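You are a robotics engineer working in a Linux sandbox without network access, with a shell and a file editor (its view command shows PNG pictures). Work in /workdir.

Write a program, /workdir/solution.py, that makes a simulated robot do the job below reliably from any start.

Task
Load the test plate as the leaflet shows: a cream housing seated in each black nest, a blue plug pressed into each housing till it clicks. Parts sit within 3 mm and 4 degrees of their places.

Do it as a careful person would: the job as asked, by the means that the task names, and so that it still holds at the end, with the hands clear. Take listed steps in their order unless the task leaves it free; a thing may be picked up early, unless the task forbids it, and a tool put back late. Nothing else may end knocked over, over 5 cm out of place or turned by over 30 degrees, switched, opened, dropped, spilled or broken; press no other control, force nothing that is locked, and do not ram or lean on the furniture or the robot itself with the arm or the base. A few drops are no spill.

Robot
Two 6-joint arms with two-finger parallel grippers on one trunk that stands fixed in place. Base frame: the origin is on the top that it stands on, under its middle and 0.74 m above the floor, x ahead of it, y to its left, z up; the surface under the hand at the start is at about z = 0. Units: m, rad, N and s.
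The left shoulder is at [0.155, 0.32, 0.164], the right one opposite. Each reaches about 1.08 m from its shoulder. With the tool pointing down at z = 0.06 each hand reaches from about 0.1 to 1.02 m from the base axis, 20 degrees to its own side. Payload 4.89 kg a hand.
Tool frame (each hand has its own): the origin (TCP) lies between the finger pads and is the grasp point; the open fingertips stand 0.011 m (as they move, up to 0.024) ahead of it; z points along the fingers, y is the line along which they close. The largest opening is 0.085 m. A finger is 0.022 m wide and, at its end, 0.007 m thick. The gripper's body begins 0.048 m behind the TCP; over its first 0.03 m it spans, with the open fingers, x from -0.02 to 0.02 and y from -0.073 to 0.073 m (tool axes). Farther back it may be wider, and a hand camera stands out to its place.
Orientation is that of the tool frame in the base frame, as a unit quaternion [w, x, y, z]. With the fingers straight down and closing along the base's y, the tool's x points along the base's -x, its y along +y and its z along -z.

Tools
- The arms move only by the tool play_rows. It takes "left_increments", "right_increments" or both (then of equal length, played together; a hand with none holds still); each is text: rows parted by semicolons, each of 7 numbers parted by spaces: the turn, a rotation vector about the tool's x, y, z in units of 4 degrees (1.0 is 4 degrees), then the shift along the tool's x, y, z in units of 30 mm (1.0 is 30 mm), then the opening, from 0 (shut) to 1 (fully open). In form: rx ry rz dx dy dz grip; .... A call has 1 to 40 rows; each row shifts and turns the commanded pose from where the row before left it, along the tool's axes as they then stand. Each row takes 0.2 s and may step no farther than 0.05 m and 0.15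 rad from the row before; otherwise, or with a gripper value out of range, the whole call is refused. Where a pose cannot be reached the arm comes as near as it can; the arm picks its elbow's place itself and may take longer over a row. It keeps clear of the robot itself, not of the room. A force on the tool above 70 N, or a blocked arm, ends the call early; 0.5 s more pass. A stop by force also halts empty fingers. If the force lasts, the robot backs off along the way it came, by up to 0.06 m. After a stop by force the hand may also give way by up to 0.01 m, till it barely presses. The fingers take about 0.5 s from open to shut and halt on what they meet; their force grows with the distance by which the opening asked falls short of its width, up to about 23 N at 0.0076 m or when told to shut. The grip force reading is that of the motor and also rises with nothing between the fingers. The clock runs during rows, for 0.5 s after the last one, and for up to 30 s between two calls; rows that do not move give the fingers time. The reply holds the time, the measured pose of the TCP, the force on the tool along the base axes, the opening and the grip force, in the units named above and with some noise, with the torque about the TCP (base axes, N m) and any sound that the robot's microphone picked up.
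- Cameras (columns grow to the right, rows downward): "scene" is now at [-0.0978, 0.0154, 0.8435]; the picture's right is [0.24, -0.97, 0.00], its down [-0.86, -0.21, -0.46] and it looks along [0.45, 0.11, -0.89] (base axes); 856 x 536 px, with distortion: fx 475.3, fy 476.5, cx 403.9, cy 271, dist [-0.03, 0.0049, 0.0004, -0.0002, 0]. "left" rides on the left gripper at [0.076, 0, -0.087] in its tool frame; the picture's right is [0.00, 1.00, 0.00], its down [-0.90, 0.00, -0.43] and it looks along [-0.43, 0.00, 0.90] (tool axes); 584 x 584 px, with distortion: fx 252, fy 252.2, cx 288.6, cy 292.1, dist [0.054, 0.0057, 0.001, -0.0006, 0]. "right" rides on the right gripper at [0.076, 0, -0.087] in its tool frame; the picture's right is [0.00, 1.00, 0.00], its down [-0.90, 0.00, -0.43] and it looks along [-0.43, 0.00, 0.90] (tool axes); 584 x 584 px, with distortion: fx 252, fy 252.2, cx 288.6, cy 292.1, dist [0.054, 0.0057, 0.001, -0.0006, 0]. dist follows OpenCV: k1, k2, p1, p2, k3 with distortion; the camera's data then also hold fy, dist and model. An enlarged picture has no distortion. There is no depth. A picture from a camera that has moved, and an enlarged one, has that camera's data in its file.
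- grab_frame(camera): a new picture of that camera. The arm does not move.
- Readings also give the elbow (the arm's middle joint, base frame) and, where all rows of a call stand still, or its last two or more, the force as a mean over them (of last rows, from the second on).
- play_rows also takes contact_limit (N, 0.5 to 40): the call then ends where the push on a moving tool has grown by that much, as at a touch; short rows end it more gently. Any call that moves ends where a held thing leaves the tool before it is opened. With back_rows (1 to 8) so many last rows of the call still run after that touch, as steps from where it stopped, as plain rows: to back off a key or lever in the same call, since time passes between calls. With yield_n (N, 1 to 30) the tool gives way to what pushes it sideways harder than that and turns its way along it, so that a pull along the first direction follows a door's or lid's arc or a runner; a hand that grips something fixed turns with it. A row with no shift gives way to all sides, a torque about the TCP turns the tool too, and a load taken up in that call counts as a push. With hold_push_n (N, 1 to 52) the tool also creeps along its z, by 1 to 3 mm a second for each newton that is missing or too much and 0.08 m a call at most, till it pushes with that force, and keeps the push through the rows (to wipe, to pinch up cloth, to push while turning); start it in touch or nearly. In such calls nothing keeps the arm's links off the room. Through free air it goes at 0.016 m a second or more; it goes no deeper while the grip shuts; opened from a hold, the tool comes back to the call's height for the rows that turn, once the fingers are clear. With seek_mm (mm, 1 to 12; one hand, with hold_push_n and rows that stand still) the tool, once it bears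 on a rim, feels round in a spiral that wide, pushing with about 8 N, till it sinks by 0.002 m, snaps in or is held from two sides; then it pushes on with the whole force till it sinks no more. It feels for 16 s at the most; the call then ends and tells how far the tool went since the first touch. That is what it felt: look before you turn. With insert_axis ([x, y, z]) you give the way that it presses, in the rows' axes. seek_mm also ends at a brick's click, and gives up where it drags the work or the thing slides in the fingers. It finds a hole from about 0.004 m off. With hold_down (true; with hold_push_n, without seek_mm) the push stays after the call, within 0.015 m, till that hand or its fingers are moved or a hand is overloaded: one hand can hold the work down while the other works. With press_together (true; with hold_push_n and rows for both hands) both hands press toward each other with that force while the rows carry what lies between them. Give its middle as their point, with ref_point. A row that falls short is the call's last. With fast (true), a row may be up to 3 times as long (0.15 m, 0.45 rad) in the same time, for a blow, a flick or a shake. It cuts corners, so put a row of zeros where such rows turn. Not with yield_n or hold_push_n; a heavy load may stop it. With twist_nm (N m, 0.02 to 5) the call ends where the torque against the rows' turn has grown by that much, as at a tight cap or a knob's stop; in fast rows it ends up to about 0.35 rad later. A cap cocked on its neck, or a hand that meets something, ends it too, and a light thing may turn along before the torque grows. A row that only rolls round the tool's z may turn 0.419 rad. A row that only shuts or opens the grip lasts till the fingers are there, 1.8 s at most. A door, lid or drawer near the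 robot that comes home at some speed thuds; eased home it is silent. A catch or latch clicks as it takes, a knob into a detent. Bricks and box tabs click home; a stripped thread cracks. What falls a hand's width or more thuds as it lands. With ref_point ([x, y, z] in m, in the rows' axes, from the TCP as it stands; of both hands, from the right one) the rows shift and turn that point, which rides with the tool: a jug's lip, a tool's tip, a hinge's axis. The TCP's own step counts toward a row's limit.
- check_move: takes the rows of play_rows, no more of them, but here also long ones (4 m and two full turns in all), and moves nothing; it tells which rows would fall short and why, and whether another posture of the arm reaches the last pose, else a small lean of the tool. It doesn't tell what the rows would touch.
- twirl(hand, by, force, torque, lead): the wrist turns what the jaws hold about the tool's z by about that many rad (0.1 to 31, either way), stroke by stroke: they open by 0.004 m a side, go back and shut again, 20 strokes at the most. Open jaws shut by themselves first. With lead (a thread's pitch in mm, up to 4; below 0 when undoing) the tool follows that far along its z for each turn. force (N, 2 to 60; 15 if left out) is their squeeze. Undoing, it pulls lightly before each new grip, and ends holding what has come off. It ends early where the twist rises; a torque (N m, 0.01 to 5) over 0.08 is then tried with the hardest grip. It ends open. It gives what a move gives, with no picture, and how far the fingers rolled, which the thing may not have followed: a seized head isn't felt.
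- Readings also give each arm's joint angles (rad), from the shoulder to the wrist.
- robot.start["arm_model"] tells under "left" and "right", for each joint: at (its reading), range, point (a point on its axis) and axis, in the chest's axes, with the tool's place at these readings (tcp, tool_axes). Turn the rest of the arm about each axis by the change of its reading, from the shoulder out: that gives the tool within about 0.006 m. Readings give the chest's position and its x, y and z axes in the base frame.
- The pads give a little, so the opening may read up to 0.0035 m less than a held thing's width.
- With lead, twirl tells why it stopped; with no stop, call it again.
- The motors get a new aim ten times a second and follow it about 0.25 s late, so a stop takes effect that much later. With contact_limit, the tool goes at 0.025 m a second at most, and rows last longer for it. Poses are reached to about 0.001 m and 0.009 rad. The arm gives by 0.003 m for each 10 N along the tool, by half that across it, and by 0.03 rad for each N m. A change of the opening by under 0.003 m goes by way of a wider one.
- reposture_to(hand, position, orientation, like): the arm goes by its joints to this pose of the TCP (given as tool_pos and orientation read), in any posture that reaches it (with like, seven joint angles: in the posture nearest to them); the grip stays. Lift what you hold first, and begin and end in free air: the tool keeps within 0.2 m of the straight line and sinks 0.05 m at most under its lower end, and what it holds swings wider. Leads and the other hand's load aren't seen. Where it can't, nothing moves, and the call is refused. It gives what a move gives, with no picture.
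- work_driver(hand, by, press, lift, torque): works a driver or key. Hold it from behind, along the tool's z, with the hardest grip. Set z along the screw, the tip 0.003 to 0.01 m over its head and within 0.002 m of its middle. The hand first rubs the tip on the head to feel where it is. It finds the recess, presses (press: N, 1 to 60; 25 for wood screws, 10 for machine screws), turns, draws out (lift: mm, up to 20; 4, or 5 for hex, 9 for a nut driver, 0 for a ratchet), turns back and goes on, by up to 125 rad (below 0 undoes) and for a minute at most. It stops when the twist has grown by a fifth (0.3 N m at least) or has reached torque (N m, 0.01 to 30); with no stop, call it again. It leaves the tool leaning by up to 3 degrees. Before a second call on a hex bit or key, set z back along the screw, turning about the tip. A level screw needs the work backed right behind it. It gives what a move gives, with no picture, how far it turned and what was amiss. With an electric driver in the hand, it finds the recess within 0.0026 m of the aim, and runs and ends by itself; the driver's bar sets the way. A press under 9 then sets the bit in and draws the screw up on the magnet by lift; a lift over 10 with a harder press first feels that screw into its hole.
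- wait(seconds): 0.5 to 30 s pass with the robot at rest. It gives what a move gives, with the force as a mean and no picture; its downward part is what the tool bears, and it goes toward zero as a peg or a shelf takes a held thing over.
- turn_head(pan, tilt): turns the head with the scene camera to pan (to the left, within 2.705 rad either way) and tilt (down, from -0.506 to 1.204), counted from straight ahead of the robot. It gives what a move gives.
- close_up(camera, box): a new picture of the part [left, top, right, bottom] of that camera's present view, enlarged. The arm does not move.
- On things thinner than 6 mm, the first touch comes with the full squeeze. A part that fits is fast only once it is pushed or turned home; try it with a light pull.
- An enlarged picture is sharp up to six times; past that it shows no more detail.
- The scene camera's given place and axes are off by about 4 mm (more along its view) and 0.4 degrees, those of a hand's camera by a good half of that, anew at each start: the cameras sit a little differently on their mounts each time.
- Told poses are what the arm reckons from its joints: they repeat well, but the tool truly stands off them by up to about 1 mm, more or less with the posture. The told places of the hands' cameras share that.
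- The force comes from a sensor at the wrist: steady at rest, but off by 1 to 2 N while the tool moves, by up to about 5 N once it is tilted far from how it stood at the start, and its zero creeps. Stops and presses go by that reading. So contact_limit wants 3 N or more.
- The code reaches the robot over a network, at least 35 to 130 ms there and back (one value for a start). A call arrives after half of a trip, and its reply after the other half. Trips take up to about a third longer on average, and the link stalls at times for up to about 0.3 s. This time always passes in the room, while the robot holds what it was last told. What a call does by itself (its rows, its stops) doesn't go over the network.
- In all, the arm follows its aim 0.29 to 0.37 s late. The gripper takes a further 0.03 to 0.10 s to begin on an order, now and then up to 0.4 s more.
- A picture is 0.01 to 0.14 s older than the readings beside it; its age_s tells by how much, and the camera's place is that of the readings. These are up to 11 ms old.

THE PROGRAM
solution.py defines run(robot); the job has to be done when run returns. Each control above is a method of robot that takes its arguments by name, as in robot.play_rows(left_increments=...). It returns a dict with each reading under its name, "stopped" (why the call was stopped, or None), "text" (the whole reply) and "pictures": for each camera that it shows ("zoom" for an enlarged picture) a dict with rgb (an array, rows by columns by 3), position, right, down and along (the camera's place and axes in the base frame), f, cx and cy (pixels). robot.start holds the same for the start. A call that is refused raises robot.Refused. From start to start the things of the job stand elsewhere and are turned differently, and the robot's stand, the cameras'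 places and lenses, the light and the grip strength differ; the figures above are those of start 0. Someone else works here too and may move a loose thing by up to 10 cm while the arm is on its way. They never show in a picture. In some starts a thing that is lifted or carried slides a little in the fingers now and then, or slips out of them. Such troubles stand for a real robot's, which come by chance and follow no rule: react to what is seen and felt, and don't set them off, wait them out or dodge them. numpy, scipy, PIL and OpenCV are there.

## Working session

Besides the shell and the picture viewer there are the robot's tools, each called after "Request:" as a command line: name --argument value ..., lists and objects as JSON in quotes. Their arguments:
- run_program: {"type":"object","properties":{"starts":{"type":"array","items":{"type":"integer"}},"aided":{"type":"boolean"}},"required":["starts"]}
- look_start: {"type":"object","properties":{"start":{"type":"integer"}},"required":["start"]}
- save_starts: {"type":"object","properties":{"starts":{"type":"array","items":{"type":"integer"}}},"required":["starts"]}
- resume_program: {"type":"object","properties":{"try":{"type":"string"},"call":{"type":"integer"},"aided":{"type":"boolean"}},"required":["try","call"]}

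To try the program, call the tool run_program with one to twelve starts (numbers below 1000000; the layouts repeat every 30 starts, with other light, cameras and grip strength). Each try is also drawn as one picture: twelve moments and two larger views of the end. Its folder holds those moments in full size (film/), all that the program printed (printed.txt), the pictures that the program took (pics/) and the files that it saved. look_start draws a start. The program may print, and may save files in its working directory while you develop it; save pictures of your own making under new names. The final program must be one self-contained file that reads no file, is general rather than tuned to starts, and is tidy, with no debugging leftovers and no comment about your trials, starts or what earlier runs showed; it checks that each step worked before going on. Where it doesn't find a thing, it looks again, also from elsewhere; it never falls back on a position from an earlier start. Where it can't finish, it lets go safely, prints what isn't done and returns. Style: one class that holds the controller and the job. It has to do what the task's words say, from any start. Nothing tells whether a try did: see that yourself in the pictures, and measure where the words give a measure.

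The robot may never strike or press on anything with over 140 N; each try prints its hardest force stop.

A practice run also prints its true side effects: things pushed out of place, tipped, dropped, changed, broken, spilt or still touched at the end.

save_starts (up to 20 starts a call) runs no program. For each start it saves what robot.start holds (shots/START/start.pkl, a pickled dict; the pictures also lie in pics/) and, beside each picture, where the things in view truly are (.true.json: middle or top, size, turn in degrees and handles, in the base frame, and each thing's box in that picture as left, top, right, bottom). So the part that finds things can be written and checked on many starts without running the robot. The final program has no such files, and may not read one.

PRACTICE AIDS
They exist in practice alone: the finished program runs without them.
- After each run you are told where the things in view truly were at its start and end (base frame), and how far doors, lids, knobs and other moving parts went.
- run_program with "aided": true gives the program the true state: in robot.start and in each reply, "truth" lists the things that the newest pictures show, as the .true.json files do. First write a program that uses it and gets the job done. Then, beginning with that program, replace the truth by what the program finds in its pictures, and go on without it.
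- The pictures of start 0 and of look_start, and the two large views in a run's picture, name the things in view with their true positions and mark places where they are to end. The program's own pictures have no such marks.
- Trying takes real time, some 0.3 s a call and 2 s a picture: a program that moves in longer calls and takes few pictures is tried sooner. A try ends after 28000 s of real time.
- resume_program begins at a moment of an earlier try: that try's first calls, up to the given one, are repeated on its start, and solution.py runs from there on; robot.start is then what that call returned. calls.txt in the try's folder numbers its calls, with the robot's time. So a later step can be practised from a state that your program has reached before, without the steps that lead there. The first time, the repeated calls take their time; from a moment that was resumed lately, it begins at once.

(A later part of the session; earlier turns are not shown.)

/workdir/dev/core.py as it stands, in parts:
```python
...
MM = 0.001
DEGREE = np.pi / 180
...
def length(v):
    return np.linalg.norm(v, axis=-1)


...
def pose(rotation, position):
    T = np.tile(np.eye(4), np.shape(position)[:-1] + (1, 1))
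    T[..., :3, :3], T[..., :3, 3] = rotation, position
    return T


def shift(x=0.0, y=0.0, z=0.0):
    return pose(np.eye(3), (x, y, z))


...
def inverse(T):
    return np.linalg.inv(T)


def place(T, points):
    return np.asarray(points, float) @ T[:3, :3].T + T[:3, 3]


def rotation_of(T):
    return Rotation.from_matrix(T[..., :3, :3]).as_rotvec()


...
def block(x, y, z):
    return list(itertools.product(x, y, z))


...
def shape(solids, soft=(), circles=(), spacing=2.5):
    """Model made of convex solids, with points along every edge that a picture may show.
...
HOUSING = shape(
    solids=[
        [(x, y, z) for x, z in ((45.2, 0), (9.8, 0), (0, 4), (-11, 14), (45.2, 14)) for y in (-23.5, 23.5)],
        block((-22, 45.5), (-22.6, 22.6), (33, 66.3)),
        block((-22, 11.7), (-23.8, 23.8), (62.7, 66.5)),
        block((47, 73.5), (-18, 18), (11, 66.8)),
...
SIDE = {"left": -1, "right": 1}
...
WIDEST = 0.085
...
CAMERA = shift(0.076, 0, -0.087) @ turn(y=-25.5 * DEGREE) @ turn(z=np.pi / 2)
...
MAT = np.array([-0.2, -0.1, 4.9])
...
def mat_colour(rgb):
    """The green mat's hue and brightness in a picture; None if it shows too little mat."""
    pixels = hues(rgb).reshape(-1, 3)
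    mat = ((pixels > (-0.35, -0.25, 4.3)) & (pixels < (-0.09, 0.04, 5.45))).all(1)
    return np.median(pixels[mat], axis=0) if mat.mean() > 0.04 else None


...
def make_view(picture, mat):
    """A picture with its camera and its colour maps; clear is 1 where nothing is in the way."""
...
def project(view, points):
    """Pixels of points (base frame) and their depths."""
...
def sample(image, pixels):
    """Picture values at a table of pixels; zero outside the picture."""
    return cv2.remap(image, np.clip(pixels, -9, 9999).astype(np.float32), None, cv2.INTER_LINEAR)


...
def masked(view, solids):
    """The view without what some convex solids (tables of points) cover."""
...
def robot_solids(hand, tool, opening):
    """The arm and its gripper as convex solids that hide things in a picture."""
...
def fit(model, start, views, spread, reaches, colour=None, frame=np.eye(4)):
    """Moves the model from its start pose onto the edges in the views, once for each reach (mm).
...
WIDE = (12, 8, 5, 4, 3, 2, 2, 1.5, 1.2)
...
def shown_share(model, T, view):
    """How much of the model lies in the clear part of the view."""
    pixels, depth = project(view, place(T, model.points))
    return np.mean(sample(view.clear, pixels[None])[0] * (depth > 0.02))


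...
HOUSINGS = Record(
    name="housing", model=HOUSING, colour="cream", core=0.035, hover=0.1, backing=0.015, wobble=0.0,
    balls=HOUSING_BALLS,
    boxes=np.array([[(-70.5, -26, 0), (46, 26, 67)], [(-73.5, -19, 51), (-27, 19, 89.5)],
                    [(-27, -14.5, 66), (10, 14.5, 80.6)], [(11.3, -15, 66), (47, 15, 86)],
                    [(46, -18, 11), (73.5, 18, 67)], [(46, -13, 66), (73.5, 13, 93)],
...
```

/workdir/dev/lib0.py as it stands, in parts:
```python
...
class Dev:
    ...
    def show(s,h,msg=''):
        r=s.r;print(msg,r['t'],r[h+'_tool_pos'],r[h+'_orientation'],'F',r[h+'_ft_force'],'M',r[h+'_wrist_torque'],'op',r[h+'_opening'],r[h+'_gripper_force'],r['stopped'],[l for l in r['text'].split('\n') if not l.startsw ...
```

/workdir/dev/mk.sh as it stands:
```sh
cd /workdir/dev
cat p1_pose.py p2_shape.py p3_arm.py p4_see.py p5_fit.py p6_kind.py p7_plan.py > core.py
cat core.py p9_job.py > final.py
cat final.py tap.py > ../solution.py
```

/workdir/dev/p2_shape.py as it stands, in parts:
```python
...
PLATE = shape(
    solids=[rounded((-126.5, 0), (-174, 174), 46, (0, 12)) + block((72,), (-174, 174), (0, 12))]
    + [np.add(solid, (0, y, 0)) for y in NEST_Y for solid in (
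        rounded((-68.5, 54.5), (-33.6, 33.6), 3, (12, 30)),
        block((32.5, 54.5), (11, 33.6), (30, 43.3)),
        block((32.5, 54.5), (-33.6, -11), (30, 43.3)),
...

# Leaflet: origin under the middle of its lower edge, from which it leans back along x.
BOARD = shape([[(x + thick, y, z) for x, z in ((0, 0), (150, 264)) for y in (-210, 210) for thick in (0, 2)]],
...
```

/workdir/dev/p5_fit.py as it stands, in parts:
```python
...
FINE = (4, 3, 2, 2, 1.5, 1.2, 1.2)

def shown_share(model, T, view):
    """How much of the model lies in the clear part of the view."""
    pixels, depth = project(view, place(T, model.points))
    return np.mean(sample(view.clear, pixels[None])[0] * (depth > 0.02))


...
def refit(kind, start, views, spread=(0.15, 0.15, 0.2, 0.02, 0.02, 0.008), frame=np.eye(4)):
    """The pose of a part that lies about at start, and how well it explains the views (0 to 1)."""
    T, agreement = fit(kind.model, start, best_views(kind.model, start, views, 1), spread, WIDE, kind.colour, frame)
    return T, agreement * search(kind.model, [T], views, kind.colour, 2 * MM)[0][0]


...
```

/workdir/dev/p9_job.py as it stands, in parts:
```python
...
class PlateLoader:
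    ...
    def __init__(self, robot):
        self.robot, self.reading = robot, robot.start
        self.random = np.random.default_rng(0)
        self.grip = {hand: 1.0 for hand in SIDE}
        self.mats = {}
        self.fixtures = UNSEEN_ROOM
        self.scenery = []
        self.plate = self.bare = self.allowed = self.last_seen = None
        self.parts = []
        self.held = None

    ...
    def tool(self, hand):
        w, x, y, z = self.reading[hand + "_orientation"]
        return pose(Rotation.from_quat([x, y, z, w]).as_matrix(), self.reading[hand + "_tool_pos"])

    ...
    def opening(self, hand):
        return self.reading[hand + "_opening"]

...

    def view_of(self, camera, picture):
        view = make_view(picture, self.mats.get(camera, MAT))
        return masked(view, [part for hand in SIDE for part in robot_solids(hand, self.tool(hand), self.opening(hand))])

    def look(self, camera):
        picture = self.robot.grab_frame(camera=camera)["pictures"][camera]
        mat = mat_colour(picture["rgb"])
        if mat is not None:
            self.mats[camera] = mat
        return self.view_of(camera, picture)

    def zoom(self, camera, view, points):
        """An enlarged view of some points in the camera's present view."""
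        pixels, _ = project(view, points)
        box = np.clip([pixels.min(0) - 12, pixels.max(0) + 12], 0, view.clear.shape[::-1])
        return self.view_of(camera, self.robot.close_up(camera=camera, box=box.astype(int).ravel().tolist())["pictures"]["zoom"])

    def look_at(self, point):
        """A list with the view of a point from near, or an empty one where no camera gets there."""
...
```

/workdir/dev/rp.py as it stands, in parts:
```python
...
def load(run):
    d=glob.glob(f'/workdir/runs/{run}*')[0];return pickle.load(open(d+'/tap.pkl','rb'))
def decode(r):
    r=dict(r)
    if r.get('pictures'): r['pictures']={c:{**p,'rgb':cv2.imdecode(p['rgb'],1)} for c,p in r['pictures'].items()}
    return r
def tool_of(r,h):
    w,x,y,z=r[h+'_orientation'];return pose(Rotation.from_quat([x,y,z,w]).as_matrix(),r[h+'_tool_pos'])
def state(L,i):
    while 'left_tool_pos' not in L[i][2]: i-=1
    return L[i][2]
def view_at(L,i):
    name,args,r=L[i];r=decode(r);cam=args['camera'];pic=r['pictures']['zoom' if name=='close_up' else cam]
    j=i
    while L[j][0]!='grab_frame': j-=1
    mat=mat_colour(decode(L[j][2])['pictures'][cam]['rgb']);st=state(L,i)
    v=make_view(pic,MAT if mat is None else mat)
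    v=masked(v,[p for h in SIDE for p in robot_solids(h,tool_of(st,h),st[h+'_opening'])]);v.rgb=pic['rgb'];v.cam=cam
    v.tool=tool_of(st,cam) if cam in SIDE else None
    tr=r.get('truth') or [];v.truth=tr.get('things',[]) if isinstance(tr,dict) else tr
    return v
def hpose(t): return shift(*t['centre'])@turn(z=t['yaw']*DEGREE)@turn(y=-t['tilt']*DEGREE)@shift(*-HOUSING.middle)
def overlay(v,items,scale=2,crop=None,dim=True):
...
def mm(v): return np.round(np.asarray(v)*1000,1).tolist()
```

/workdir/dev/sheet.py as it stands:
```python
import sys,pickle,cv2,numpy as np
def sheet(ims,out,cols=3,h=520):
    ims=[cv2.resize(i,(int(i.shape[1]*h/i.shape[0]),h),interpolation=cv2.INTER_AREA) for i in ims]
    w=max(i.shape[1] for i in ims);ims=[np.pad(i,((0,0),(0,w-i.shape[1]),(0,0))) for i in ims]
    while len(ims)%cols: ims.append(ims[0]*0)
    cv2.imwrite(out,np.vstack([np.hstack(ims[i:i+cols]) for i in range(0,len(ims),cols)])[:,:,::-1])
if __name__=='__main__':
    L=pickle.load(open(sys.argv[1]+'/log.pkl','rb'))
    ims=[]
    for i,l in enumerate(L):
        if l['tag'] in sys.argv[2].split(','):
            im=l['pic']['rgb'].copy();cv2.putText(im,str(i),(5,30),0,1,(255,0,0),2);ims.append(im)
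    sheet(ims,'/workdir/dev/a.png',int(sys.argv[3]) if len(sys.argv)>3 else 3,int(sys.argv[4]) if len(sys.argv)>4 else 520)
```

```bash
cd /workdir/runs; cat 019_start31/notes.txt | cut -c1-200 | sed -n 1,62p
```

```text
[13 t36] plate [355.5, 114.1, 3.7] -0.1 True leaflet [534.0, 155.6, 0.4]
[13 t36] found housing[411.7, 411.5, 55.5] y-92.7 t5.1 | err[-0.3, 0.5, -4.5] y-93.0 t0
[13 t36] found housing[182.1, 217.5, 55.7] y-122.5 t2.3 | err[3.1, -1.5, 3.7] y-123.0 t0
[13 t36] found housing[215.2, 421.6, 57.2] y-92.8 t2.1 | err[-2.8, 1.6, -2.8] y-93.0 t0
[13 t36] found plug[139.4, -71.9, 14.9] y-0.2 t1.0 | err[1.4, -0.9, 1.9] y14.0 t0
[13 t36] found plug[541.9, -173.8, 13.4] y-0.4 t2.0 | err[-2.1, -0.8, 0.4] y92.0 t0
[13 t36] found plug[188.2, -181.8, 13.8] y0.0 t3.6 | err[1.2, -1.8, 0.8] y-99.0 t0
[15 t43] plate [357.0, 114.6, 2.6] -0.2 True leaflet [535.4, 164.1, 0.6]
[15 t43] MOVE right housing [184.0, 216.7] > 0 [337.8, 224.6] cost 0.31 lean 2 g4 7.0s
[19 t58] again housing[178.9, 220.3, 55.0] y-122.7 t0.7 | err[-0.1, 1.3, 3.0] y-123.0 t0 [0.4, 0.48, 0.22, 0.26, 0.25]
[22 t67]   grip 0.0493
[25 t72] held housing[320.4, 223.9, 145.3] y-179.7 t5.8 | err[-0.6, -0.1, 6.3] y-180.0 t0 [0.19] moved [-2.7, -0.2, -4.5] [-0.  -5.4 -0. ]
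[25 t72] plate [355.9, 115.1, 3.3] [-0.08 -0.08 -0.13] [0.77]
[27 t76]   stop left [-1.8, 0.1, 1.1] [-0.3, -0.4, -1.3] [] ['contact_limit']
[28 t77] RECOVER RuntimeError: the housing has met something
[31 t84]   stop left [-0.5, 1.1, 2.9] [-0.4, -0.6, 1.1] [] ['contact_limit']
[33 t87] MOVE right housing [213.4, 420.8] > 0 [337.8, 224.6] cost 1.00 lean 14 g13 6.8s
[35 t96] again housing[217.2, 420.6, 62.6] y-92.9 t1.2 | err[-0.8, 0.6, 2.6] y-93.0 t0 [0.49]
[37 t98] again housing[217.1, 420.9, 62.6] y-93.2 t0.9 | err[-0.9, 0.9, 2.6] y-93.0 t0 [0.48]
[40 t107]   grip 0.0488
[43 t114] held housing[323.5, 225.6, 140.5] y-179.8 t0.3 | err[0.5, -0.4, 3.5] y-180.0 t1 [0.18] moved [0.0, 0.0, 0.0] [0. 0. 0.]
[43 t114] RECOVER RuntimeError: the housing can't be made out in the hand
[46 t123]   stop left [-0.2, 1.0, 3.2] [0.4, -1.1, 0.4] [] ['contact_limit']
[48 t126] MOVE right housing [217.1, 422.7] > 0 [337.8, 224.6] cost 1.13 lean 1 g6 6.7s
[50 t135] again housing[216.2, 422.1, 62.9] y-93.2 t0.8 | err[-0.8, 1.1, 2.9] y-93.0 t0 [0.47]
[52 t137] again housing[216.0, 420.6, 64.4] y-93.3 t3.7 | err[-1.0, -0.4, 4.4] y-93.0 t0 [0.42]
[54 t139] again housing[216.5, 422.0, 62.6] y-93.5 t0.9 | err[-0.5, 1.0, 2.6] y-93.0 t0 [0.49]
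[56 t140] again housing[216.5, 422.0, 62.7] y-93.3 t1.2 | err[-0.5, 1.0, 2.7] y-93.0 t0 [0.49]
[59 t148]   grip 0.0488
[62 t155] held housing[321.4, 223.9, 139.5] y179.7 t1.8 | err[-1.6, -0.1, 8.5] y180.0 t1 [0.23] moved [-0.6, 0.3, 0.7] [-0.  -1.5 -0. ]
[62 t155] plate [355.2, 115.3, 3.5] [-0.07 -0.11 -0.13] [0.75]
[65 t161]   stop left [-0.9, 0.2, 10.9] [-0.2, -1.1, -1.1] [] ['contact_limit']
[68 t165]   stop left [-0.2, 0.1, 9.9] [-0.1, -1.0, -0.1] [] ['contact_limit']
[71 t170]   stop left [-0.5, 0.8, 9.6] [-0.1, -1.7, 1.7] [] ['contact_limit']
[74 t174]   stop left [-0.2, -0.4, 9.3] [0.4, -0.6, 1.8] [] ['contact_limit']
[77 t178]   stop left [-1.5, 0.1, 9.9] [-0.6, -0.7, -0.4] [] ['contact_limit']
[78 t179] RECOVER RuntimeError: the housing doesn't go into its nest
[81 t188]   stop left [0.0, 0.2, 4.6] [0.4, -0.1, -0.5] [] ['contact_limit']
[83 t191] MOVE right housing [216.0, 422.6] > 0 [337.8, 224.6] cost 1.22 lean 3 g6 6.8s
[85 t200] again housing[215.3, 422.5, 62.6] y-93.6 t1.1 | err[-0.7, 0.5, 2.6] y-93.0 t0 [0.48]
[87 t201] again housing[215.6, 422.4, 62.6] y-93.5 t1.3 | err[-0.4, 0.4, 2.6] y-93.0 t0 [0.48]
[90 t210]   grip 0.0488
[93 t217] held housing[323.5, 224.0, 136.7] y179.3 t1.3 | err[0.5, -0.0, 2.7] y179.0 t1 [0.31] moved [0.6, -0.3, 3.2] [-0.1  1.   0.2]
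[93 t217] plate [355.7, 114.8, 3.9] [-0.06 -0.12 -0.2 ] [0.72]
[96 t223]   stop left [-0.7, -0.2, 3.4] [-0.4, -0.6, 1.4] [] ['contact_limit']
[99 t226] plate [355.5, 114.9, 3.8] [ 0.04 -0.11 -0.14] [0.66]
[99 t226] seat housing[334.1, 225.2, 87.0] y179.8 t0.1 | err[-0.9, 0.2, 4.0] y180.0 t0 [0.44]
[99 t226] MOVE left housing [180.6, 223.3] > 1 [337.5, 114.6] cost 0.59 lean 6 g0 4.1s
[103 t243] again housing[176.5, 222.2, 54.1] y-123.1 t0.6 | err[-1.5, 2.2, 2.1] y-123.0 t0 [0.57]
[106 t252]   grip 0.0488
[109 t257] held housing[323.1, 115.8, 139.0] y179.9 t0.2 | err[1.1, 1.8, -0.0] y180.0 t1 [0.31] moved [1.6, -1.6, 1.3] [-0.2  0.5 -0. ]
[109 t257] plate [356.1, 117.5, 0.8] [ 0.04 -0.01  0.01] [0.8]
[112 t264]   stop left [0.4, -0.1, 3.6] [0.0, 0.6, 0.6] [] ['contact_limit']
[115 t267] plate [356.1, 117.7, 0.8] [0.03 0.03 0.01] [0.69]
[115 t267] seat housing[336.3, 117.9, 84.0] y-180.0 t0.0 | err[1.3, 2.9, 1.0] y180.0 t0 [0.53]
[115 t267] MOVE left housing [416.3, 410.3] > 2 [337.2, 4.6] cost 0.24 lean 5 g0 1.6s
[117 t273] again housing[408.6, 412.0, 60.8] y-92.9 t0.4 | err[-3.4, 1.0, 0.8] y-93.0 t0 [0.5]
[120 t281]   grip 0.0493
[123 t290] held housing[322.9, 6.8, 138.1] y179.6 t2.0 | err[1.9, 1.8, 0.1] y179.0 t1 [0.29] moved [2.0, -1.5, 0.9] [-0.3  1.9  0.1]
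[123 t290] plate [356.2, 117.3, 1.1] [-0.01 -0.06  0.02] [0.77]
[126 t296]   stop left [0.1, -0.3, 3.4] [-1.0, 0.0, 1.2] [] ['contact_limit']
[129 t300] plate [356.7, 117.4, 1.2] [-0.04 -0.15  0.13] [0.69]
```

```bash
cd /workdir/runs; cat 019_start33/notes.txt | cut -c1-220 | grep -v "\] plate"
```

```text
[13 t36] found housing[159.9, 231.3, 56.3] y83.6 t3.8 | err[-3.1, -5.7, 4.3] y84.0 t0
[13 t36] found housing[363.6, 362.4, 57.8] y-85.9 t1.5 | err[-0.4, -0.6, -2.2] y-87.0 t0
[13 t36] found housing[460.7, 365.2, 55.1] y-87.6 t1.9 | err[-0.3, -2.8, -4.9] y-87.0 t0
[13 t36] found plug[485.2, 94.9, 14.3] y-0.2 t1.0 | err[3.2, -2.1, 1.3] y58.0 t0
[13 t36] found plug[499.7, -23.9, 13.2] y-0.1 t1.7 | err[2.7, -1.9, 0.2] y167.0 t0
[13 t36] found plug[423.1, -221.0, 13.1] y-0.3 t2.9 | err[1.1, -4.0, -3.9] y88.0 t2
[15 t42] MOVE right housing [160.4, 234.7] > 0 [332.6, 172.1] cost 0.43 lean 4 g0 7.8s
[19 t58] again housing[162.4, 232.2, 55.2] y84.0 t0.3 | err[-0.6, -4.8, 3.2] y84.0 t0 [0.53]
[22 t66]   grip 0.0488
[25 t72] held housing[315.0, 171.7, 139.8] y179.7 t1.4 | err[3.0, -0.3, 2.8] y180.0 t0 [0.31] moved [-0.7, 0.0, 0.4] [0.1 1.3 0.1]
[28 t78]   stop left [-0.3, 0.8, 4.6] [-0.4, 0.8, -0.5] [] ['contact_limit']
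[31 t82] seat housing[337.5, 176.5, 86.5] y179.6 t0.2 | err[2.5, 0.5, 3.5] y180.0 t0 [0.49]
[31 t82] MOVE left housing [363.2, 363.6] > 1 [332.1, 62.1] cost 0.37 lean 1 g4 4.2s
[35 t99] again housing[361.9, 362.2, 56.7] y-87.4 t1.4 | err[-2.1, -0.8, -3.3] y-87.0 t0 [0.51]
[38 t108]   grip 0.0488
[41 t116] held housing[317.3, 62.6, 133.8] y180.0 t0.2 | err[-0.7, 0.6, -3.2] y180.0 t1 [0.26] moved [0.6, 0.1, 7.5] [0.  0.5 0. ]
[44 t122]   stop left [0.7, -0.4, 4.2] [-0.3, -0.8, 0.6] [] ['contact_limit']
[47 t126] seat housing[333.4, 66.5, 80.9] y-179.9 t0.1 | err[-1.6, 1.5, -2.1] y180.0 t0 [0.54]
[47 t126] MOVE left housing [461.6, 366.7] > 2 [331.6, -47.9] cost 0.20 lean 2 g4 1.3s
[49 t131] again housing[459.2, 362.8, 61.3] y-87.4 t1.6 | err[-1.8, -5.2, 1.3] y-87.0 t0 [0.43]
[52 t140]   grip 0.0492
[55 t149] held housing[320.6, -47.0, 136.3] y179.6 t2.4 | err[-0.4, 1.0, -2.7] y180.0 t2 [0.24] moved [-7.3, 0.5, 3.9] [ 0.2 -2.5  0.1]
[58 t155]   stop left [-0.3, -0.2, 4.4] [-1.1, -0.6, 0.7] [] ['contact_limit']
[61 t159] seat housing[334.5, -43.3, 82.1] y179.2 t0.1 | err[1.5, 0.7, -0.9] y179.0 t0 [0.44]
[61 t159] MOVE left plug [485.0, 94.9] > 0 [337.6, 172.0] cost 0.94 lean 23 g63 3.1s
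[64 t168] again plug[479.9, 96.8, 13.4] y-0.2 t0.0 | err[-2.1, -0.2, 0.4] y58.0 t0 [0.63]
[67 t175]   grip 0.0176
[70 t180] seat housing[336.1, 174.2, 90.1] y179.4 t0.1 | err[1.1, -1.8, 7.1] y180.0 t0 [0.33]
[71 t180] held plug[338.7, 172.8, 172.5] y179.6 t0.7 | err[-1.3, 0.8, -1.5] y12.0 t1 [0.43] moved [-0.7, 0.5, 1.4] [-0.   0.7 -0. ]
[74 t187]   stop left [0.3, -0.0, 6.0] [0.7, 0.1, 1.8] [] ['contact_limit']
[75 t191] PLAY stopped in row 9 (left hand): it sank and bears again, or is held from two sides; the commanded pose is now the measured one [343.6, 173.5, 142.4] [-0.6, -0.5, 2.0]
[75 t191]   stop left [-1.9, 0.0, -7.4] [-0.6, -0.5, 2.0] ['heard: snap'] ['hold_push_n', 'seek_mm', 'insert_axis']
[75 t191] RECOVER RuntimeError: stopped in row 9 (left hand): it sank and bears again, or is held from two sides; the commanded pose is now the measured one
[76 t196]   ran left [-0.1, -0.4, 0.4] [-0.6, -0.6, -0.3] ['heard: pop'] []
[80 t203] MOVE left plug [499.5, -23.6] > None [480.0, -100.0] cost 0.22 lean 2 g61 6.2s
[82 t211] again plug[494.3, -22.3, 13.2] y-0.1 t0.0 | err[-2.7, -0.3, 0.2] y167.0 t0 [0.58]
[84 t213] again plug[494.8, -23.1, 13.8] y-0.1 t0.0 | err[-2.2, -1.1, 0.8] y167.0 t0 [0.57]
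[86 t216] again plug[495.9, -24.6, 13.9] y-0.1 t0.0 | err[-1.1, -2.6, 0.9] y167.0 t0 [0.54]
[89 t223]   grip 0.0176
[92 t228] held plug[478.0, -97.7, 61.4] y0.1 t0.3 | err[-2.0, 0.3, -4.6] y168.0 t1 [0.33] moved [-3.5, 1.1, 6.3] [0.  0.2 0. ]
[94 t232]   stop left [0.2, -0.7, 1.8] [0.0, -0.6, 0.6] [] ['contact_limit']
[97 t236] again plug[480.2, -102.9, 12.4] y0.1 t0.0 | err[-0.8, -1.9, -0.6] y168.0 t0 [0.56]
[97 t236] MOVE left plug [422.8, -221.6] > None [480.0, -160.0] cost 0.17 lean 3 g61 5.6s
[99 t245] again plug[419.9, -217.5, 14.5] y-0.3 t0.0 | err[-2.1, -0.5, -2.5] y88.0 t2 [0.5]
[102 t252]   grip 0.018
[105 t256] held plug[481.7, -159.0, 65.5] y-0.3 t0.4 | err[-0.3, 1.0, -4.5] y87.0 t1 [0.35] moved [-2.0, 0.5, 2.6] [0.  0.2 0. ]
[107 t261]   stop left [-0.3, 0.2, 2.0] [0.3, -0.7, 1.0] [] ['contact_limit']
[110 t265] again plug[477.9, -160.0, 11.7] y-0.3 t0.0 | err[-2.1, -0.0, -1.3] y88.0 t0 [0.58]
[110 t265] MOVE right plug [480.2, 97.4] > None [480.0, 220.0] cost 0.38 lean 1 g341 5.8s
[114 t282] again plug[480.4, 93.5, 12.2] y46.8 t110.6 | err[1.4, -1.5, -0.8] y-164.0 t111 [0.24, 0.25, 0.61, 0.36, 0.31, 0.28, 0.3, 0.24, 0.28]
[114 t282] RECOVER RuntimeError: the plug can't be taken as planned
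[116 t286] MOVE left plug [471.8, 84.8] > None [174.7, -29.2] cost 2.01 lean 21 g249 5.2s
[120 t301] again plug[476.9, 95.1, 9.5] y46.8 t110.0 | err[-2.1, 0.1, -3.5] y-164.0 t111 [0.55]
[123 t309]   grip 0.0284
[126 t318] held plug[179.5, -17.8, 69.8] y60.0 t51.0 | err[0.5, 3.2, -3.2] y80.0 t52 [0.42] moved [-1.2, 0.9, 1.2] [ 0.  -3.8 -0. ]
[128 t323]   stop left [0.3, -0.5, 2.7] [0.6, -0.7, 1.3] [] ['contact_limit']
[131 t326] again plug[179.9, -17.2, 9.4] y60.0 t58.3 | err[0.9, 4.8, -5.6] y74.0 t59 [0.48]
[131 t326] MOVE left plug [480.2, -102.9] > None [540.0, -180.0] cost 0.17 lean 0 g145 6.1s
[134 t338] again plug[480.3, -103.2, 12.5] y0.1 t0.0 | err[-0.7, -2.2, -0.5] y168.0 t0 [0.56]
[137 t345]   grip 0.0176
[140 t349] held plug[537.6, -177.4, 64.0] y0.1 t0.1 | err[-1.4, -0.4, -4.0] y168.0 t1 [0.36] moved [-2.6, 1.3, 3.9] [ 0. -0.  0.]
[142 t354]   stop left [0.4, 0.2, 2.8] [0.0, -1.3, 0.5] [] ['contact_limit']
[145 t357] again plug[540.9, -182.0, 13.4] y0.1 t0.0 | err[-1.1, -3.0, 0.4] y168.0 t0 [0.58]
[145 t357] MOVE left plug [477.9, -160.0] > None [200.0, -160.0] cost 0.16 lean 0 g145 5.0s
[147 t364] again plug[479.2, -162.3, 13.0] y-0.3 t0.0 | err[-0.8, -2.3, -0.0] y88.0 t0 [0.56]
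[150 t371]   grip 0.018
[153 t377] held plug[199.2, -157.2, 63.6] y0.2 t0.3 | err[-1.8, 0.8, -4.4] y65.0 t1 [0.38] moved [-2.3, 1.2, 4.6] [0.  0.1 0. ]
[155 t382]   stop left [0.1, 0.3, 1.6] [0.3, -1.4, 0.5] [] ['contact_limit']
[158 t385] again plug[199.1, -161.4, 11.6] y0.2 t0.0 | err[-1.9, -1.4, -1.4] y65.0 t0 [0.57]
[158 t385] MOVE left plug [175.0, -27.1] > None [180.0, 140.0] cost 1.52 lean 25 g2 7.2s
[160 t396] again plug[176.7, -23.2, 9.1] y59.8 t60.2 | err[-2.3, -1.2, -5.9] y74.0 t59 [0.64]
[163 t403]   grip 0.0176
[166 t409] held plug[176.8, 135.7, 62.2] y0.0 t1.1 | err[-0.2, 2.7, -3.8] y79.0 t1 [0.45] moved [6.9, 1.4, 1.4] [-0.1  0.8  0.1]
[168 t414]   stop left [0.1, 0.0, 2.5] [1.2, -0.3, 1.2] [] ['contact_limit']
[171 t417] again plug[178.6, 137.2, 11.1] y0.2 t0.0 | err[-1.4, 0.2, -1.9] y79.0 t0 [0.54]
[171 t417] MOVE left plug [540.9, -182.0] > None [480.0, -220.0] cost 0.17 lean 0 g61 6.3s
[173 t430] again plug[539.4, -180.0, 12.7] y0.1 t0.0 | err[-2.6, -1.0, -0.3] y168.0 t0 [0.6]
[176 t437]   grip 0.0176
[179 t441] held plug[480.6, -218.9, 65.1] y0.0 t1.5 | err[-1.4, 0.1, -2.9] y168.0 t0 [0.34] moved [-1.1, 0.6, 3.2] [0.  1.5 0. ]
[181 t446]   stop left [-0.3, -0.1, 3.1] [0.1, -1.3, 0.8] [] ['contact_limit']
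[184 t450] again plug[478.4, -220.9, 12.2] y0.1 t0.0 | err[-2.6, 0.1, -0.8] y169.0 t0 [0.57]
[184 t450] MOVE left plug [199.1, -161.4] > None [160.0, -100.0] cost 0.15 lean 0 g33 9.4s
[186 t464] again plug[198.7, -159.9, 12.8] y0.2 t0.0 | err[-2.3, 0.1, -0.2] y65.0 t0 [0.59]
[189 t471]   grip 0.018
[192 t475] held plug[161.5, -99.1, 67.2] y0.1 t0.1 | err[-1.5, -0.1, -1.8] y65.0 t0 [0.31] moved [-0.8, 0.3, 0.2] [0.  0.2 0. ]
[194 t480]   stop left [-0.5, -0.2, 4.6] [-0.1, -1.1, 0.8] [] ['contact_limit']
[197 t483] again plug[159.1, -99.3, 12.1] y0.1 t0.0 | err[-1.9, 0.7, -0.9] y65.0 t0 [0.61]
[197 t483] NO MOVE
```

```bash
cd /workdir/dev; cat > q.py <<'EOF'
from rp import *
L=load('019_start33');ims=[]
F=shape([block((-11, 11), (s*42.6, s*49.6), (11.2, -26)) for s in (1,-1)],spacing=1.5)
for i in (15,):
    v=view_at(L,i);v.clear[:]=1
    ims.append(overlay(v,[(F,v.tool,(255,0,0))],6,place(v.tool,F.corners[0]*1.0),False))
    ims.append(overlay(v,[(F,v.tool,(255,0,0))],6,place(v.tool,F.corners[1]*1.0),False))
    ims.append(v.rgb)
ims=[np.uint8(255*(i/255.)**.6) for i in ims]
sheet(ims,'a.png',3,700)
EOF
python3 q.py
```

```text
(no output)
```

View /workdir/dev/a.png

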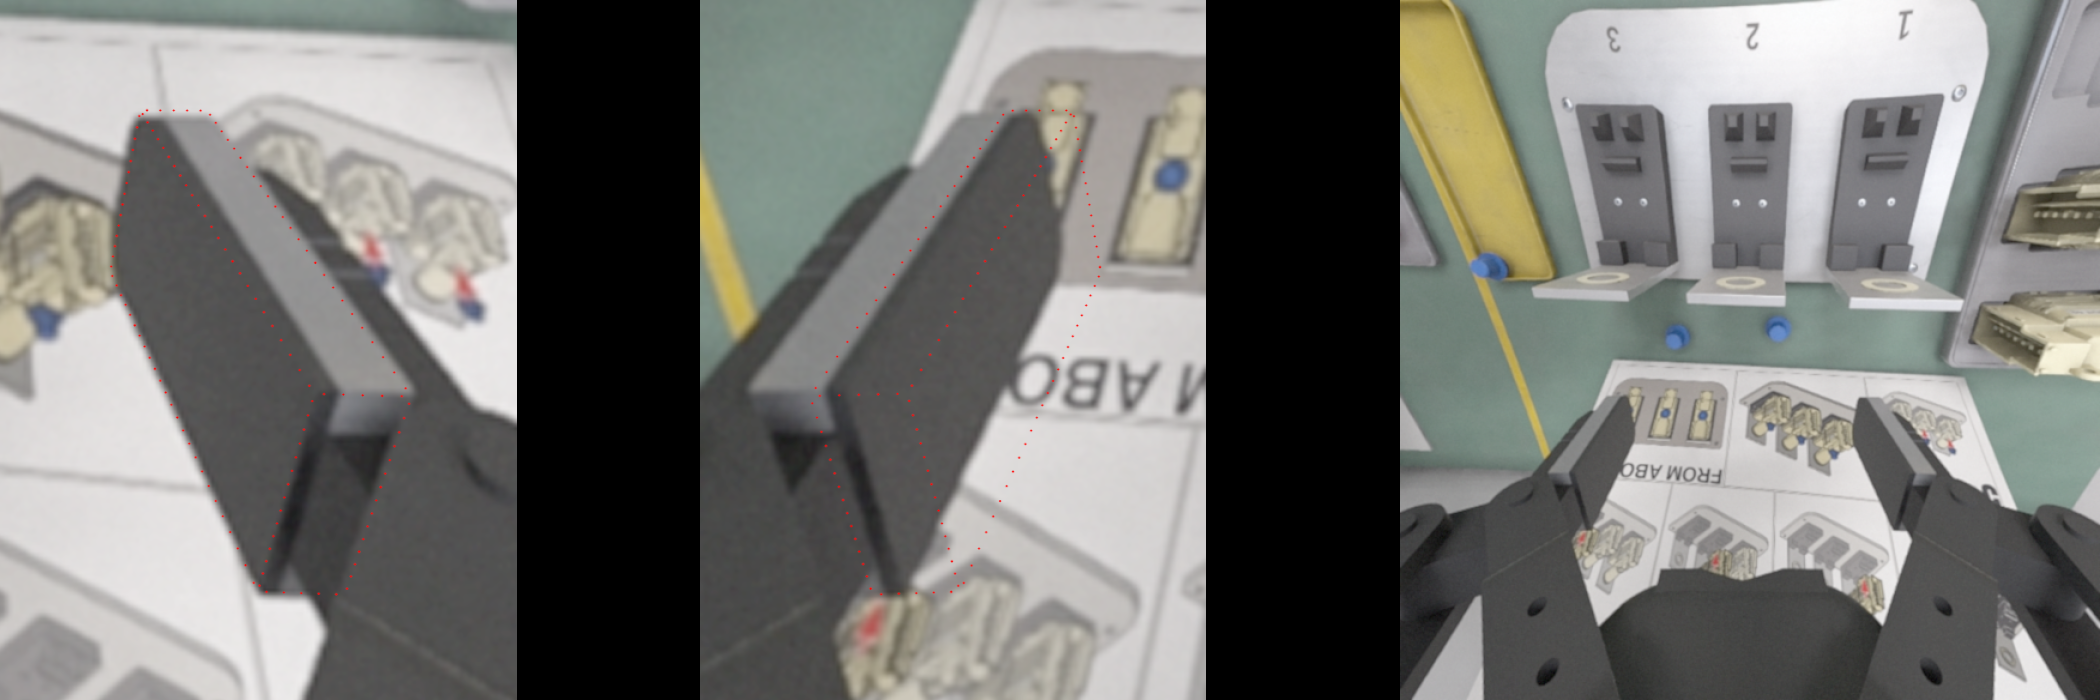

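```bash
cd /workdir/dev; cat > q.py <<'EOF'
from rp import *
def fingers(w=11,a=42.6,b=49.6,tip=11.2,back=-26.3): return shape([block((-w, w), (s*a, s*b), (tip, back)) for s in (1,-1)],spacing=1.5)
F=fingers()
def cal(pic,tool,F=F):
    v=make_view(pic,MAT)
    T,a=fit(F,tool,[v],(0.004,0.004,0.004,0.004,0.004,0.004),(6,4,3,2,1.5,1,1,.7),None,tool)
    return inverse(tool)@T,a,v
if __name__=='__main__':
  R=[]
  for s in range(30):
    st=pickle.load(open(f'/workdir/shots/{s}/start.pkl','rb'))
    for h in SIDE:
        C,a,v=cal(st['pictures'][h],tool_of(st,h));R.append([*C[:3,3]*1000,*rotation_of(C)/DEGREE,a])
  R=np.array(R);print(R.mean(0).round(2),R.std(0).round(2),np.sort(R[:,-1]).round(2)[:10])
  for run in ('019_start30','019_start31','019_start33'):
    L=load(run)
    for h in SIDE:
        o=[]
        for i,(n,args,r) in enumerate(L):
            if n=='grab_frame' and args['camera']==h and state(L,i)[h+'_opening']>.084:
                C,a,v=cal(decode(r)['pictures'][h],tool_of(state(L,i),h));o.append(f"{mm(C[:3,3])} {a:.2f}")
        print(run,h,*o)
EOF
python3 q.py
```

```text
[ 0.18 -0.12  0.54  0.   -0.   -0.    0.58] [1.67 1.42 1.55 0.   0.   0.   0.07] [0.37 0.38 0.39 0.45 0.49 0.5  0.51 0.51 0.52 0.53]
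019_start30 left [-0.7, 0.3, -0.4] 0.56 [0.2, 0.7, -0.9] 0.58
019_start30 right [0.9, -2.7, 0.7] 0.47 [1.2, -1.1, 2.6] 0.53 [1.0, -0.9, 2.3] 0.56
019_start31 left [0.3, -2.0, -0.7] 0.56 [-3.9, -0.4, 2.4] 0.49
019_start31 right [-1.7, 1.8, -1.8] 0.58 [-0.4, 0.2, -1.7] 0.55 [0.1, 0.4, -1.7] 0.56
019_start33 left [0.6, 1.8, 2.2] 0.52 [-0.3, 0.9, 2.6] 0.66
019_start33 right [2.0, 0.3, -2.4] 0.60 [-0.5, 0.5, 0.8] 0.50 [-0.5, 0.3, 1.1] 0.54
```

```bash
cd /workdir/dev; cat > q2.py <<'EOF'
from rp import *
from scipy.optimize import minimize
V=[]
for s in range(0,30,2):
    st=pickle.load(open(f'/workdir/shots/{s}/start.pkl','rb'))
    for h in SIDE:
        v=make_view(st['pictures'][h],MAT);v.tool=tool_of(st,h);v.rgb=st['pictures'][h]['rgb'];V.append(v)
# rectified picture of the plane x=+11 (top faces) and y=+-42.6 (inner faces)
def rect(v,C,f):
    g=np.dstack(np.meshgrid(np.arange(0,1,1/400),np.arange(0,1,1/400)))
    P=f(g[...,0],g[...,1])*MM
    return sample(v.rgb,project(v,place(v.tool@C,P.reshape(-1,3)))[0].reshape(400,400,2))
top=lambda s:lambda a,b:np.dstack([11+0*a,s*(25+50*a),18-50*b])
inn=lambda s:lambda a,b:np.dstack([-25+50*a,s*42.6+0*a,18-50*b])
from q import cal
ims=[]
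A=[np.zeros((400,400,3)) for _ in range(4)]
for v in V:
    C,a,_=cal({'rgb':v.rgb,'position':v.eye,'right':v.axes[:,0],'down':v.axes[:,1],'along':v.axes[:,2],'f':v.focal[0],'fy':v.focal[1],'cx':v.centre[0],'cy':v.centre[1],'dist':v.dist},v.tool)
    for k,f in enumerate((top(1),top(-1),inn(1),inn(-1))): A[k]+=rect(v,C,f)/len(V)
for im in A:
    im=np.uint8(255*(im/255)**.6);im=cv2.resize(im,None,fx=1.5,fy=1.5)
    for k in range(0,600,60): im[k,::6]=(255,0,0);im[::6,k]=(255,0,0)
    ims.append(im)
sheet(ims,'a.png',4,600)
EOF
python3 q2.py
```

```text
(no output)
```

View /workdir/dev/a.png

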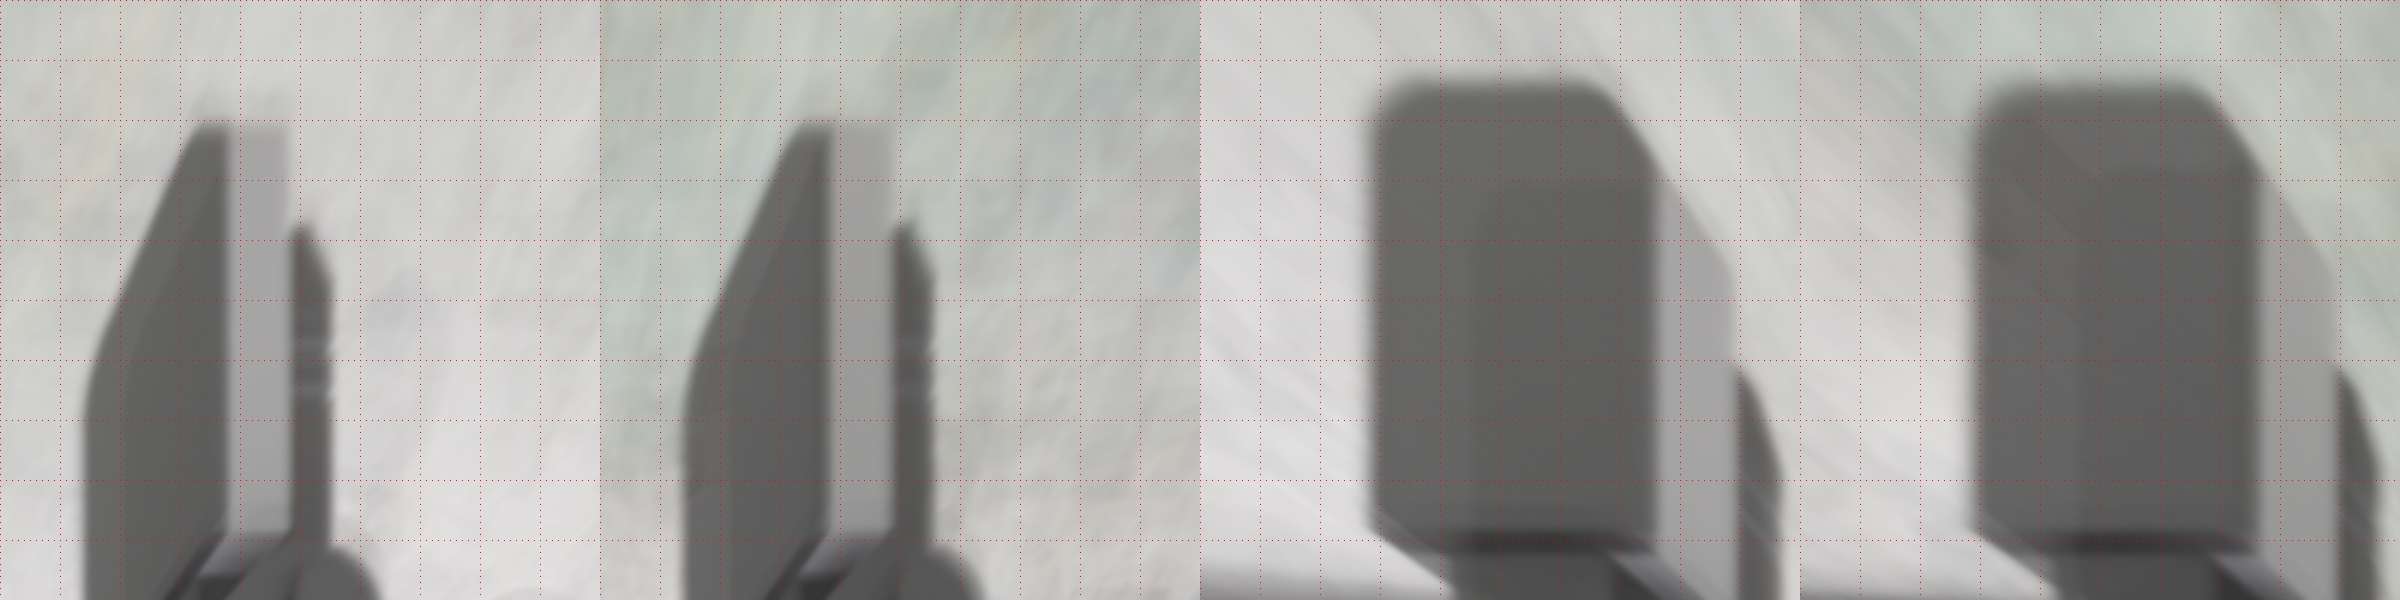

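```bash
cd /workdir/dev; cat > q.py <<'EOF'
from rp import *
F=shape([[(x, side*y, z) for x, inner, tip in ((11, 44, 8), (7.5, 43.8, 11.2), (-7.5, 42.8, 11.2), (-11, 42.6, 8))
          for y in (inner, 49.2) for z in (tip, -26.3)] for side in (1, -1)], spacing=1.5)
def cal(pic,tool,F=F):
    v=make_view(pic,MAT)
    T,a=max((fit(F,tool@shift(*o),[v],(0.003,0.003,0.003,0.004,0.004,0.004),(4,3,2,1.5,1,.7),None,tool) for o in np.array(block(*[(-2,2)]*3))*MM),key=lambda p:p[1])
    return inverse(tool)@T,a,v
if __name__=='__main__':
  R=[]
  for s in range(30):
    st=pickle.load(open(f'/workdir/shots/{s}/start.pkl','rb'))
    for h in SIDE:
        C,a,v=cal(st['pictures'][h],tool_of(st,h));R.append([*C[:3,3]*1000,*rotation_of(C)/DEGREE,a])
  R=np.array(R);print(R.mean(0).round(2),R.std(0).round(2),np.sort(R[:,-1]).round(2)[:10])
  for run in ('019_start30','019_start31','019_start33'):
    L=load(run)
    for h in SIDE:
        o=[]
        for i,(n,args,r) in enumerate(L):
            if (n=='start' or n=='grab_frame' and args['camera']==h) and state(L,i)[h+'_opening']>.084:
                C,a,v=cal(decode(r)['pictures'][h],tool_of(state(L,i),h));o.append(f"{mm(C[:3,3])} {a:.2f}")
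        print(run,h,*o)
EOF
time python3 q.py
```

```text
[ 0.46 -0.24  1.3   0.   -0.   -0.    0.8 ] [1.9  1.64 1.99 0.   0.   0.   0.05] [0.49 0.73 0.73 0.76 0.76 0.77 0.77 0.77 0.77 0.78]
019_start30 left [0.0, 0.6, -0.2] 0.82 [-0.4, 0.3, 0.1] 0.80 [0.2, 0.4, -0.3] 0.81
019_start30 right [0.1, -1.5, 3.2] 0.74 [-1.0, -2.9, 3.2] 0.69 [0.4, -1.1, 3.2] 0.75 [0.4, -1.0, 3.0] 0.75
019_start31 left [0.8, -3.1, -0.5] 0.81 [0.6, -2.1, 0.1] 0.81 [0.4, -2.9, -0.8] 0.80
019_start31 right [-0.5, 0.1, -1.1] 0.83 [-1.6, 1.8, -1.2] 0.80 [-0.7, 0.2, -1.1] 0.82 [-0.4, 0.4, -1.2] 0.80
019_start33 left [0.7, 0.4, 3.2] 0.81 [0.3, 1.8, 3.3] 0.78 [-0.1, 0.8, 3.4] 0.79
019_start33 right [4.1, -1.9, -1.8] 0.84 [2.4, 0.4, -2.1] 0.84 [3.8, -2.1, -2.2] 0.83 [3.9, -2.1, -2.3] 0.82
real	0m12.538s
user	0m12.497s
sys	0m0.208s
```

```bash
cd /workdir/dev; cat > q2.py <<'EOF'
from rp import *
from q import cal
for run in ('019_start30','019_start31','019_start33'):
    L=load(run)
    if run[-1]=='0': print([k for k in L[19][2]], L[19][2]['text'][:300], L[19][2]['pictures']['right'].keys())
    for h in SIDE:
        res=[];lag=[]
        for i,(n,args,r) in enumerate(L):
            if n=='grab_frame' and args['camera']==h:
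                v=view_at(L,i)
                lag.append(length(place(v.tool,CAMERA[:3,3])-v.eye))
                for t in v.truth:
                    if 'hous' in t['name'] and t['centre'][2]<.07 and t['tilt']<1 and length(t['centre']-v.eye)<.3:
                        T0=hpose(t)
                        if shown_share(HOUSING,T0,v)<.9: continue
                        T,a=fit(HOUSING,T0,[v],(.001,.001,.02,.01,.01,.01),WIDE,'cream')
                        if a>.5: res.append((place(T,HOUSING.middle)-t['centre'])@v.tool[:3,:3])
        print(run,h,len(res),mm(np.median(res,0)),mm(np.std(res,0)),'lag',mm(lag[:14]))
EOF
time python3 q2.py
```

```text
['stopped', 'text', 'taken', 'truth', 'pictures'] taken dict_keys(['position', 'right', 'down', 'along', 'f', 'cx', 'cy', 'fy', 'dist', 'model', 'age_s', 'rgb'])
019_start30 left 0 nan nan lag [1.2, 0.9, 0.8, 1.3, 1.0, 1.1, 1.2]
019_start30 right 1 [0.7, -1.2, 1.1] [0.0, 0.0, 0.0] lag [1.3, 0.9, 1.0, 0.9, 1.0, 1.5, 1.2, 0.6, 1.0, 0.7, 0.9, 0.4, 0.5]
019_start31 left 2 [0.9, -2.8, -1.6] [0.1, 0.4, 0.2] lag [1.7, 1.4, 1.7, 1.4, 1.5, 1.5, 1.4, 1.6, 1.5, 1.3, 1.2, 1.4, 1.4, 1.6]
019_start31 right 4 [-0.7, 0.8, -2.7] [0.6, 0.1, 0.9] lag [1.2, 0.9, 0.8, 0.8, 1.0, 1.2, 1.2, 1.2, 0.9, 0.9, 1.1, 0.7, 0.9, 1.2]
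019_start33 left 2 [1.8, 1.7, 2.2] [0.3, 0.1, 0.1] lag [1.8, 1.8, 1.8, 1.8, 1.6, 1.2, 1.6, 1.7, 1.6, 1.9, 1.5, 1.4, 1.5, 2.0]
019_start33 right 1 [4.7, -0.0, -3.5] [0.0, 0.0, 0.0] lag [1.8, 1.3, 1.4, 1.3, 1.9, 2.0, 1.9]
numpy/_core/fromnumeric.py:3860: RuntimeWarning: Mean of empty slice.
  return _methods._mean(a, axis=axis, dtype=dtype,
numpy/_core/_methods.py:144: RuntimeWarning: invalid value encountered in scalar divide
  ret = ret.dtype.type(ret / rcount)
numpy/_core/_methods.py:222: RuntimeWarning: Degrees of freedom <= 0 for slice
  ret = _var(a, axis=axis, dtype=dtype, out=out, ddof=ddof,
numpy/_core/_methods.py:180: RuntimeWarning: invalid value encountered in divide
  arrmean = um.true_divide(arrmean, div, out=arrmean,
numpy/_core/_methods.py:214: RuntimeWarning: invalid value encountered in scalar divide
  ret = ret.dtype.type(ret / rcount)

real	0m10.715s
user	0m10.718s
sys	0m0.160s
```

```bash
cd /workdir/dev; python3 - <<'EOF'
s=open('p2_shape.py').read()
s=s.replace('''# Leaflet: origin''','''# The pads of the open fingers, in the tool frame.
PADS = shape([[(x + 0.2, side * y, z + 1.3) for x, inner, tip in ((11, 44, 8), (7.5, 43.8, 11.2), (-7.5, 42.8, 11.2), (-11, 42.6, 8))
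               for y in (inner, 49.2) for z in (tip, -26.3)] for side in (1, -1)], spacing=1.5)

# Leaflet: origin''')
s=s.replace("(x + 0.2, side * y, z + 1.3) for x, inner, tip in ((11, 44, 8), (7.5, 43.8, 11.2), (-7.5, 42.8, 11.2), (-11, 42.6, 8))\n               for y in (inner, 49.2) for z in (tip, -26.3)]",
 "(x, side * y, z)\n               for x, inner, tip in ((11.2, 44, 9.3), (7.7, 43.8, 12.5), (-7.3, 42.8, 12.5), (-10.8, 42.6, 9.3))\n               for y in (inner, 49.2) for z in (tip, -25)]")
open('p2_shape.py','w').write(s)
s=open('p5_fit.py').read()
s=s.replace('''def shown_share(''','''def mount_error(view, tool):
    """How far off a hand's camera sees its own open fingers (tool axes), and how clearly they show."""
    T, agreement = max((fit(PADS, tool @ shift(*start), [view], (0.001,) * 3 + (0.004,) * 3, (4, 3, 2, 1.5, 1, 0.7))
                        for start in np.multiply(block(*[(-2, 2)] * 3), MM)), key=lambda pair: pair[1])
    return Record(offset=(inverse(tool) @ T)[:3, 3], agreement=agreement)


def shown_share(''')
open('p5_fit.py','w').write(s)
s=open('p9_job.py').read()
old=s[s.index('    def view_of('):s.index('    def zoom(')]
new='''    def view_of(self, camera, picture):
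        view = make_view(picture, self.mats.get(camera, MAT))
        if camera in SIDE:
            tool = self.tool(camera)
            if self.mounts[camera].agreement < 0.78 and self.opening(camera) > WIDEST - MM:
                self.mounts[camera] = max(self.mounts[camera], mount_error(view, tool), key=lambda m: m.agreement)
            view.eye -= tool[:3, :3] @ self.mounts[camera].offset
        return masked(view, [part for hand in SIDE for part in robot_solids(hand, self.tool(hand), self.opening(hand))])

    def look(self, camera):
        self.reading = self.robot.wait(seconds=0.5)
        picture = self.robot.grab_frame(camera=camera)["pictures"][camera]
        mat = mat_colour(picture["rgb"])
        if mat is not None:
            self.mats[camera] = mat
        return self.view_of(camera, picture)

'''
s=s.replace(old,new)
s=s.replace('''        self.mats = {}
''','''        self.mats = {}
        self.mounts = dict.fromkeys(SIDE, Record(offset=np.zeros(3), agreement=0.6))
''')
open('p9_job.py','w').write(s)
s=open('rp.py').read()
s=s.replace('''    v=make_view(pic,MAT if mat is None else mat)
''','''    v=make_view(pic,MAT if mat is None else mat)
    st=dict(st)
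    if cam in SIDE:
        c=mount(L,cam);T=campose(L[j][2]['pictures'][cam])@inverse(c.told);v.eye-=T[:3,:3]@c.offset
        x,y,z,w=Rotation.from_matrix(T[:3,:3]).as_quat();st[cam+'_orientation']=[w,x,y,z];st[cam+'_tool_pos']=T[:3,3]
''')
s=s.replace('''def view_at(''','''def campose(p): return pose(Rotation.from_matrix(np.c_[p['right'],p['down'],p['along']]).as_matrix(),p['position'])
_M={}
def mount(L,h):
    if (id(L),h) not in _M:
        told=inverse(tool_of(L[0][2],h))@campose(L[0][2]['pictures'][h])
        ps=[decode(r)['pictures'][h] for n,a,r in L[:20] if n=='start' or (n=='grab_frame' and a['camera']==h)][:3]
        m=max((mount_error(make_view(p,MAT),campose(p)@inverse(told)) for p in ps),key=lambda m:m.agreement);m.told=told;m.L=L;_M[id(L),h]=m
    return _M[id(L),h]
def view_at(''')
open('rp.py','w').write(s)
EOF
sh mk.sh; cat > q2.py <<'EOF'
from rp import *
ims=[]
L=load('019_start31')
for i in (25,43,62):
    v=view_at(L,i);t=min([t for t in v.truth if 'housing' in t['name']],key=lambda t:length(np.array(t['centre'])-v.tool[:3,3]))
    T,w=refit(HOUSINGS,hpose(t),[v],(0.02, 0.2, 0.02, 0.01, 0.002, 0.01), v.tool);T2,a=fit(HOUSING,hpose(t),[v],(0.02, 0.2, 0.02, 0.01, 0.002, 0.01),FINE,None,v.tool)
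    print(i,t['centre'],mm(place(T,HOUSING.middle)),w,mm(place(T2,HOUSING.middle)),a)
    ims.append(overlay(v,[(HOUSING,T,(255,0,0)),(HOUSING,T2,(0,0,255))],2))
L=load('019_start33')
for i in (70,):
    v=view_at(L,i);P=shift(.355,.065)
    ims.append(overlay(v,[(PLATE,P,(255,0,0))],2))
sheet(ims,'a.png',2,900)
EOF
python3 q2.py; grep "^\[\(15\|13\|70\|61\) .*plate" ../runs/019_start33/notes.txt
```

```text
25 [0.321, 0.224, 0.139] [319.9, 223.9, 139.8] 0.18960738366360225 [322.0, 223.9, 138.6] 0.6763116130032698
43 [0.323, 0.226, 0.137] [322.6, 225.5, 137.1] 0.18948784637460475 [323.1, 225.8, 136.8] 0.5311350002464811
62 [0.323, 0.224, 0.131] [322.4, 223.6, 131.2] 0.3754269182810619 [322.4, 223.6, 131.2] 0.6271083160057725
[13 t36] plate [358.6, 61.8, 2.5] -0.3 True leaflet [537.0, 100.9, -0.2]
[15 t42] plate [351.6, 62.0, 2.6] -0.3 True leaflet [535.8, 102.3, 0.1]
[61 t159] plate [353.5, 66.0, -1.1] [-0.01  0.07  0.07] [0.7]
[70 t180] plate [355.3, 64.4, 6.7] [ 0.09  0.01 -0.01] [0.51]
```

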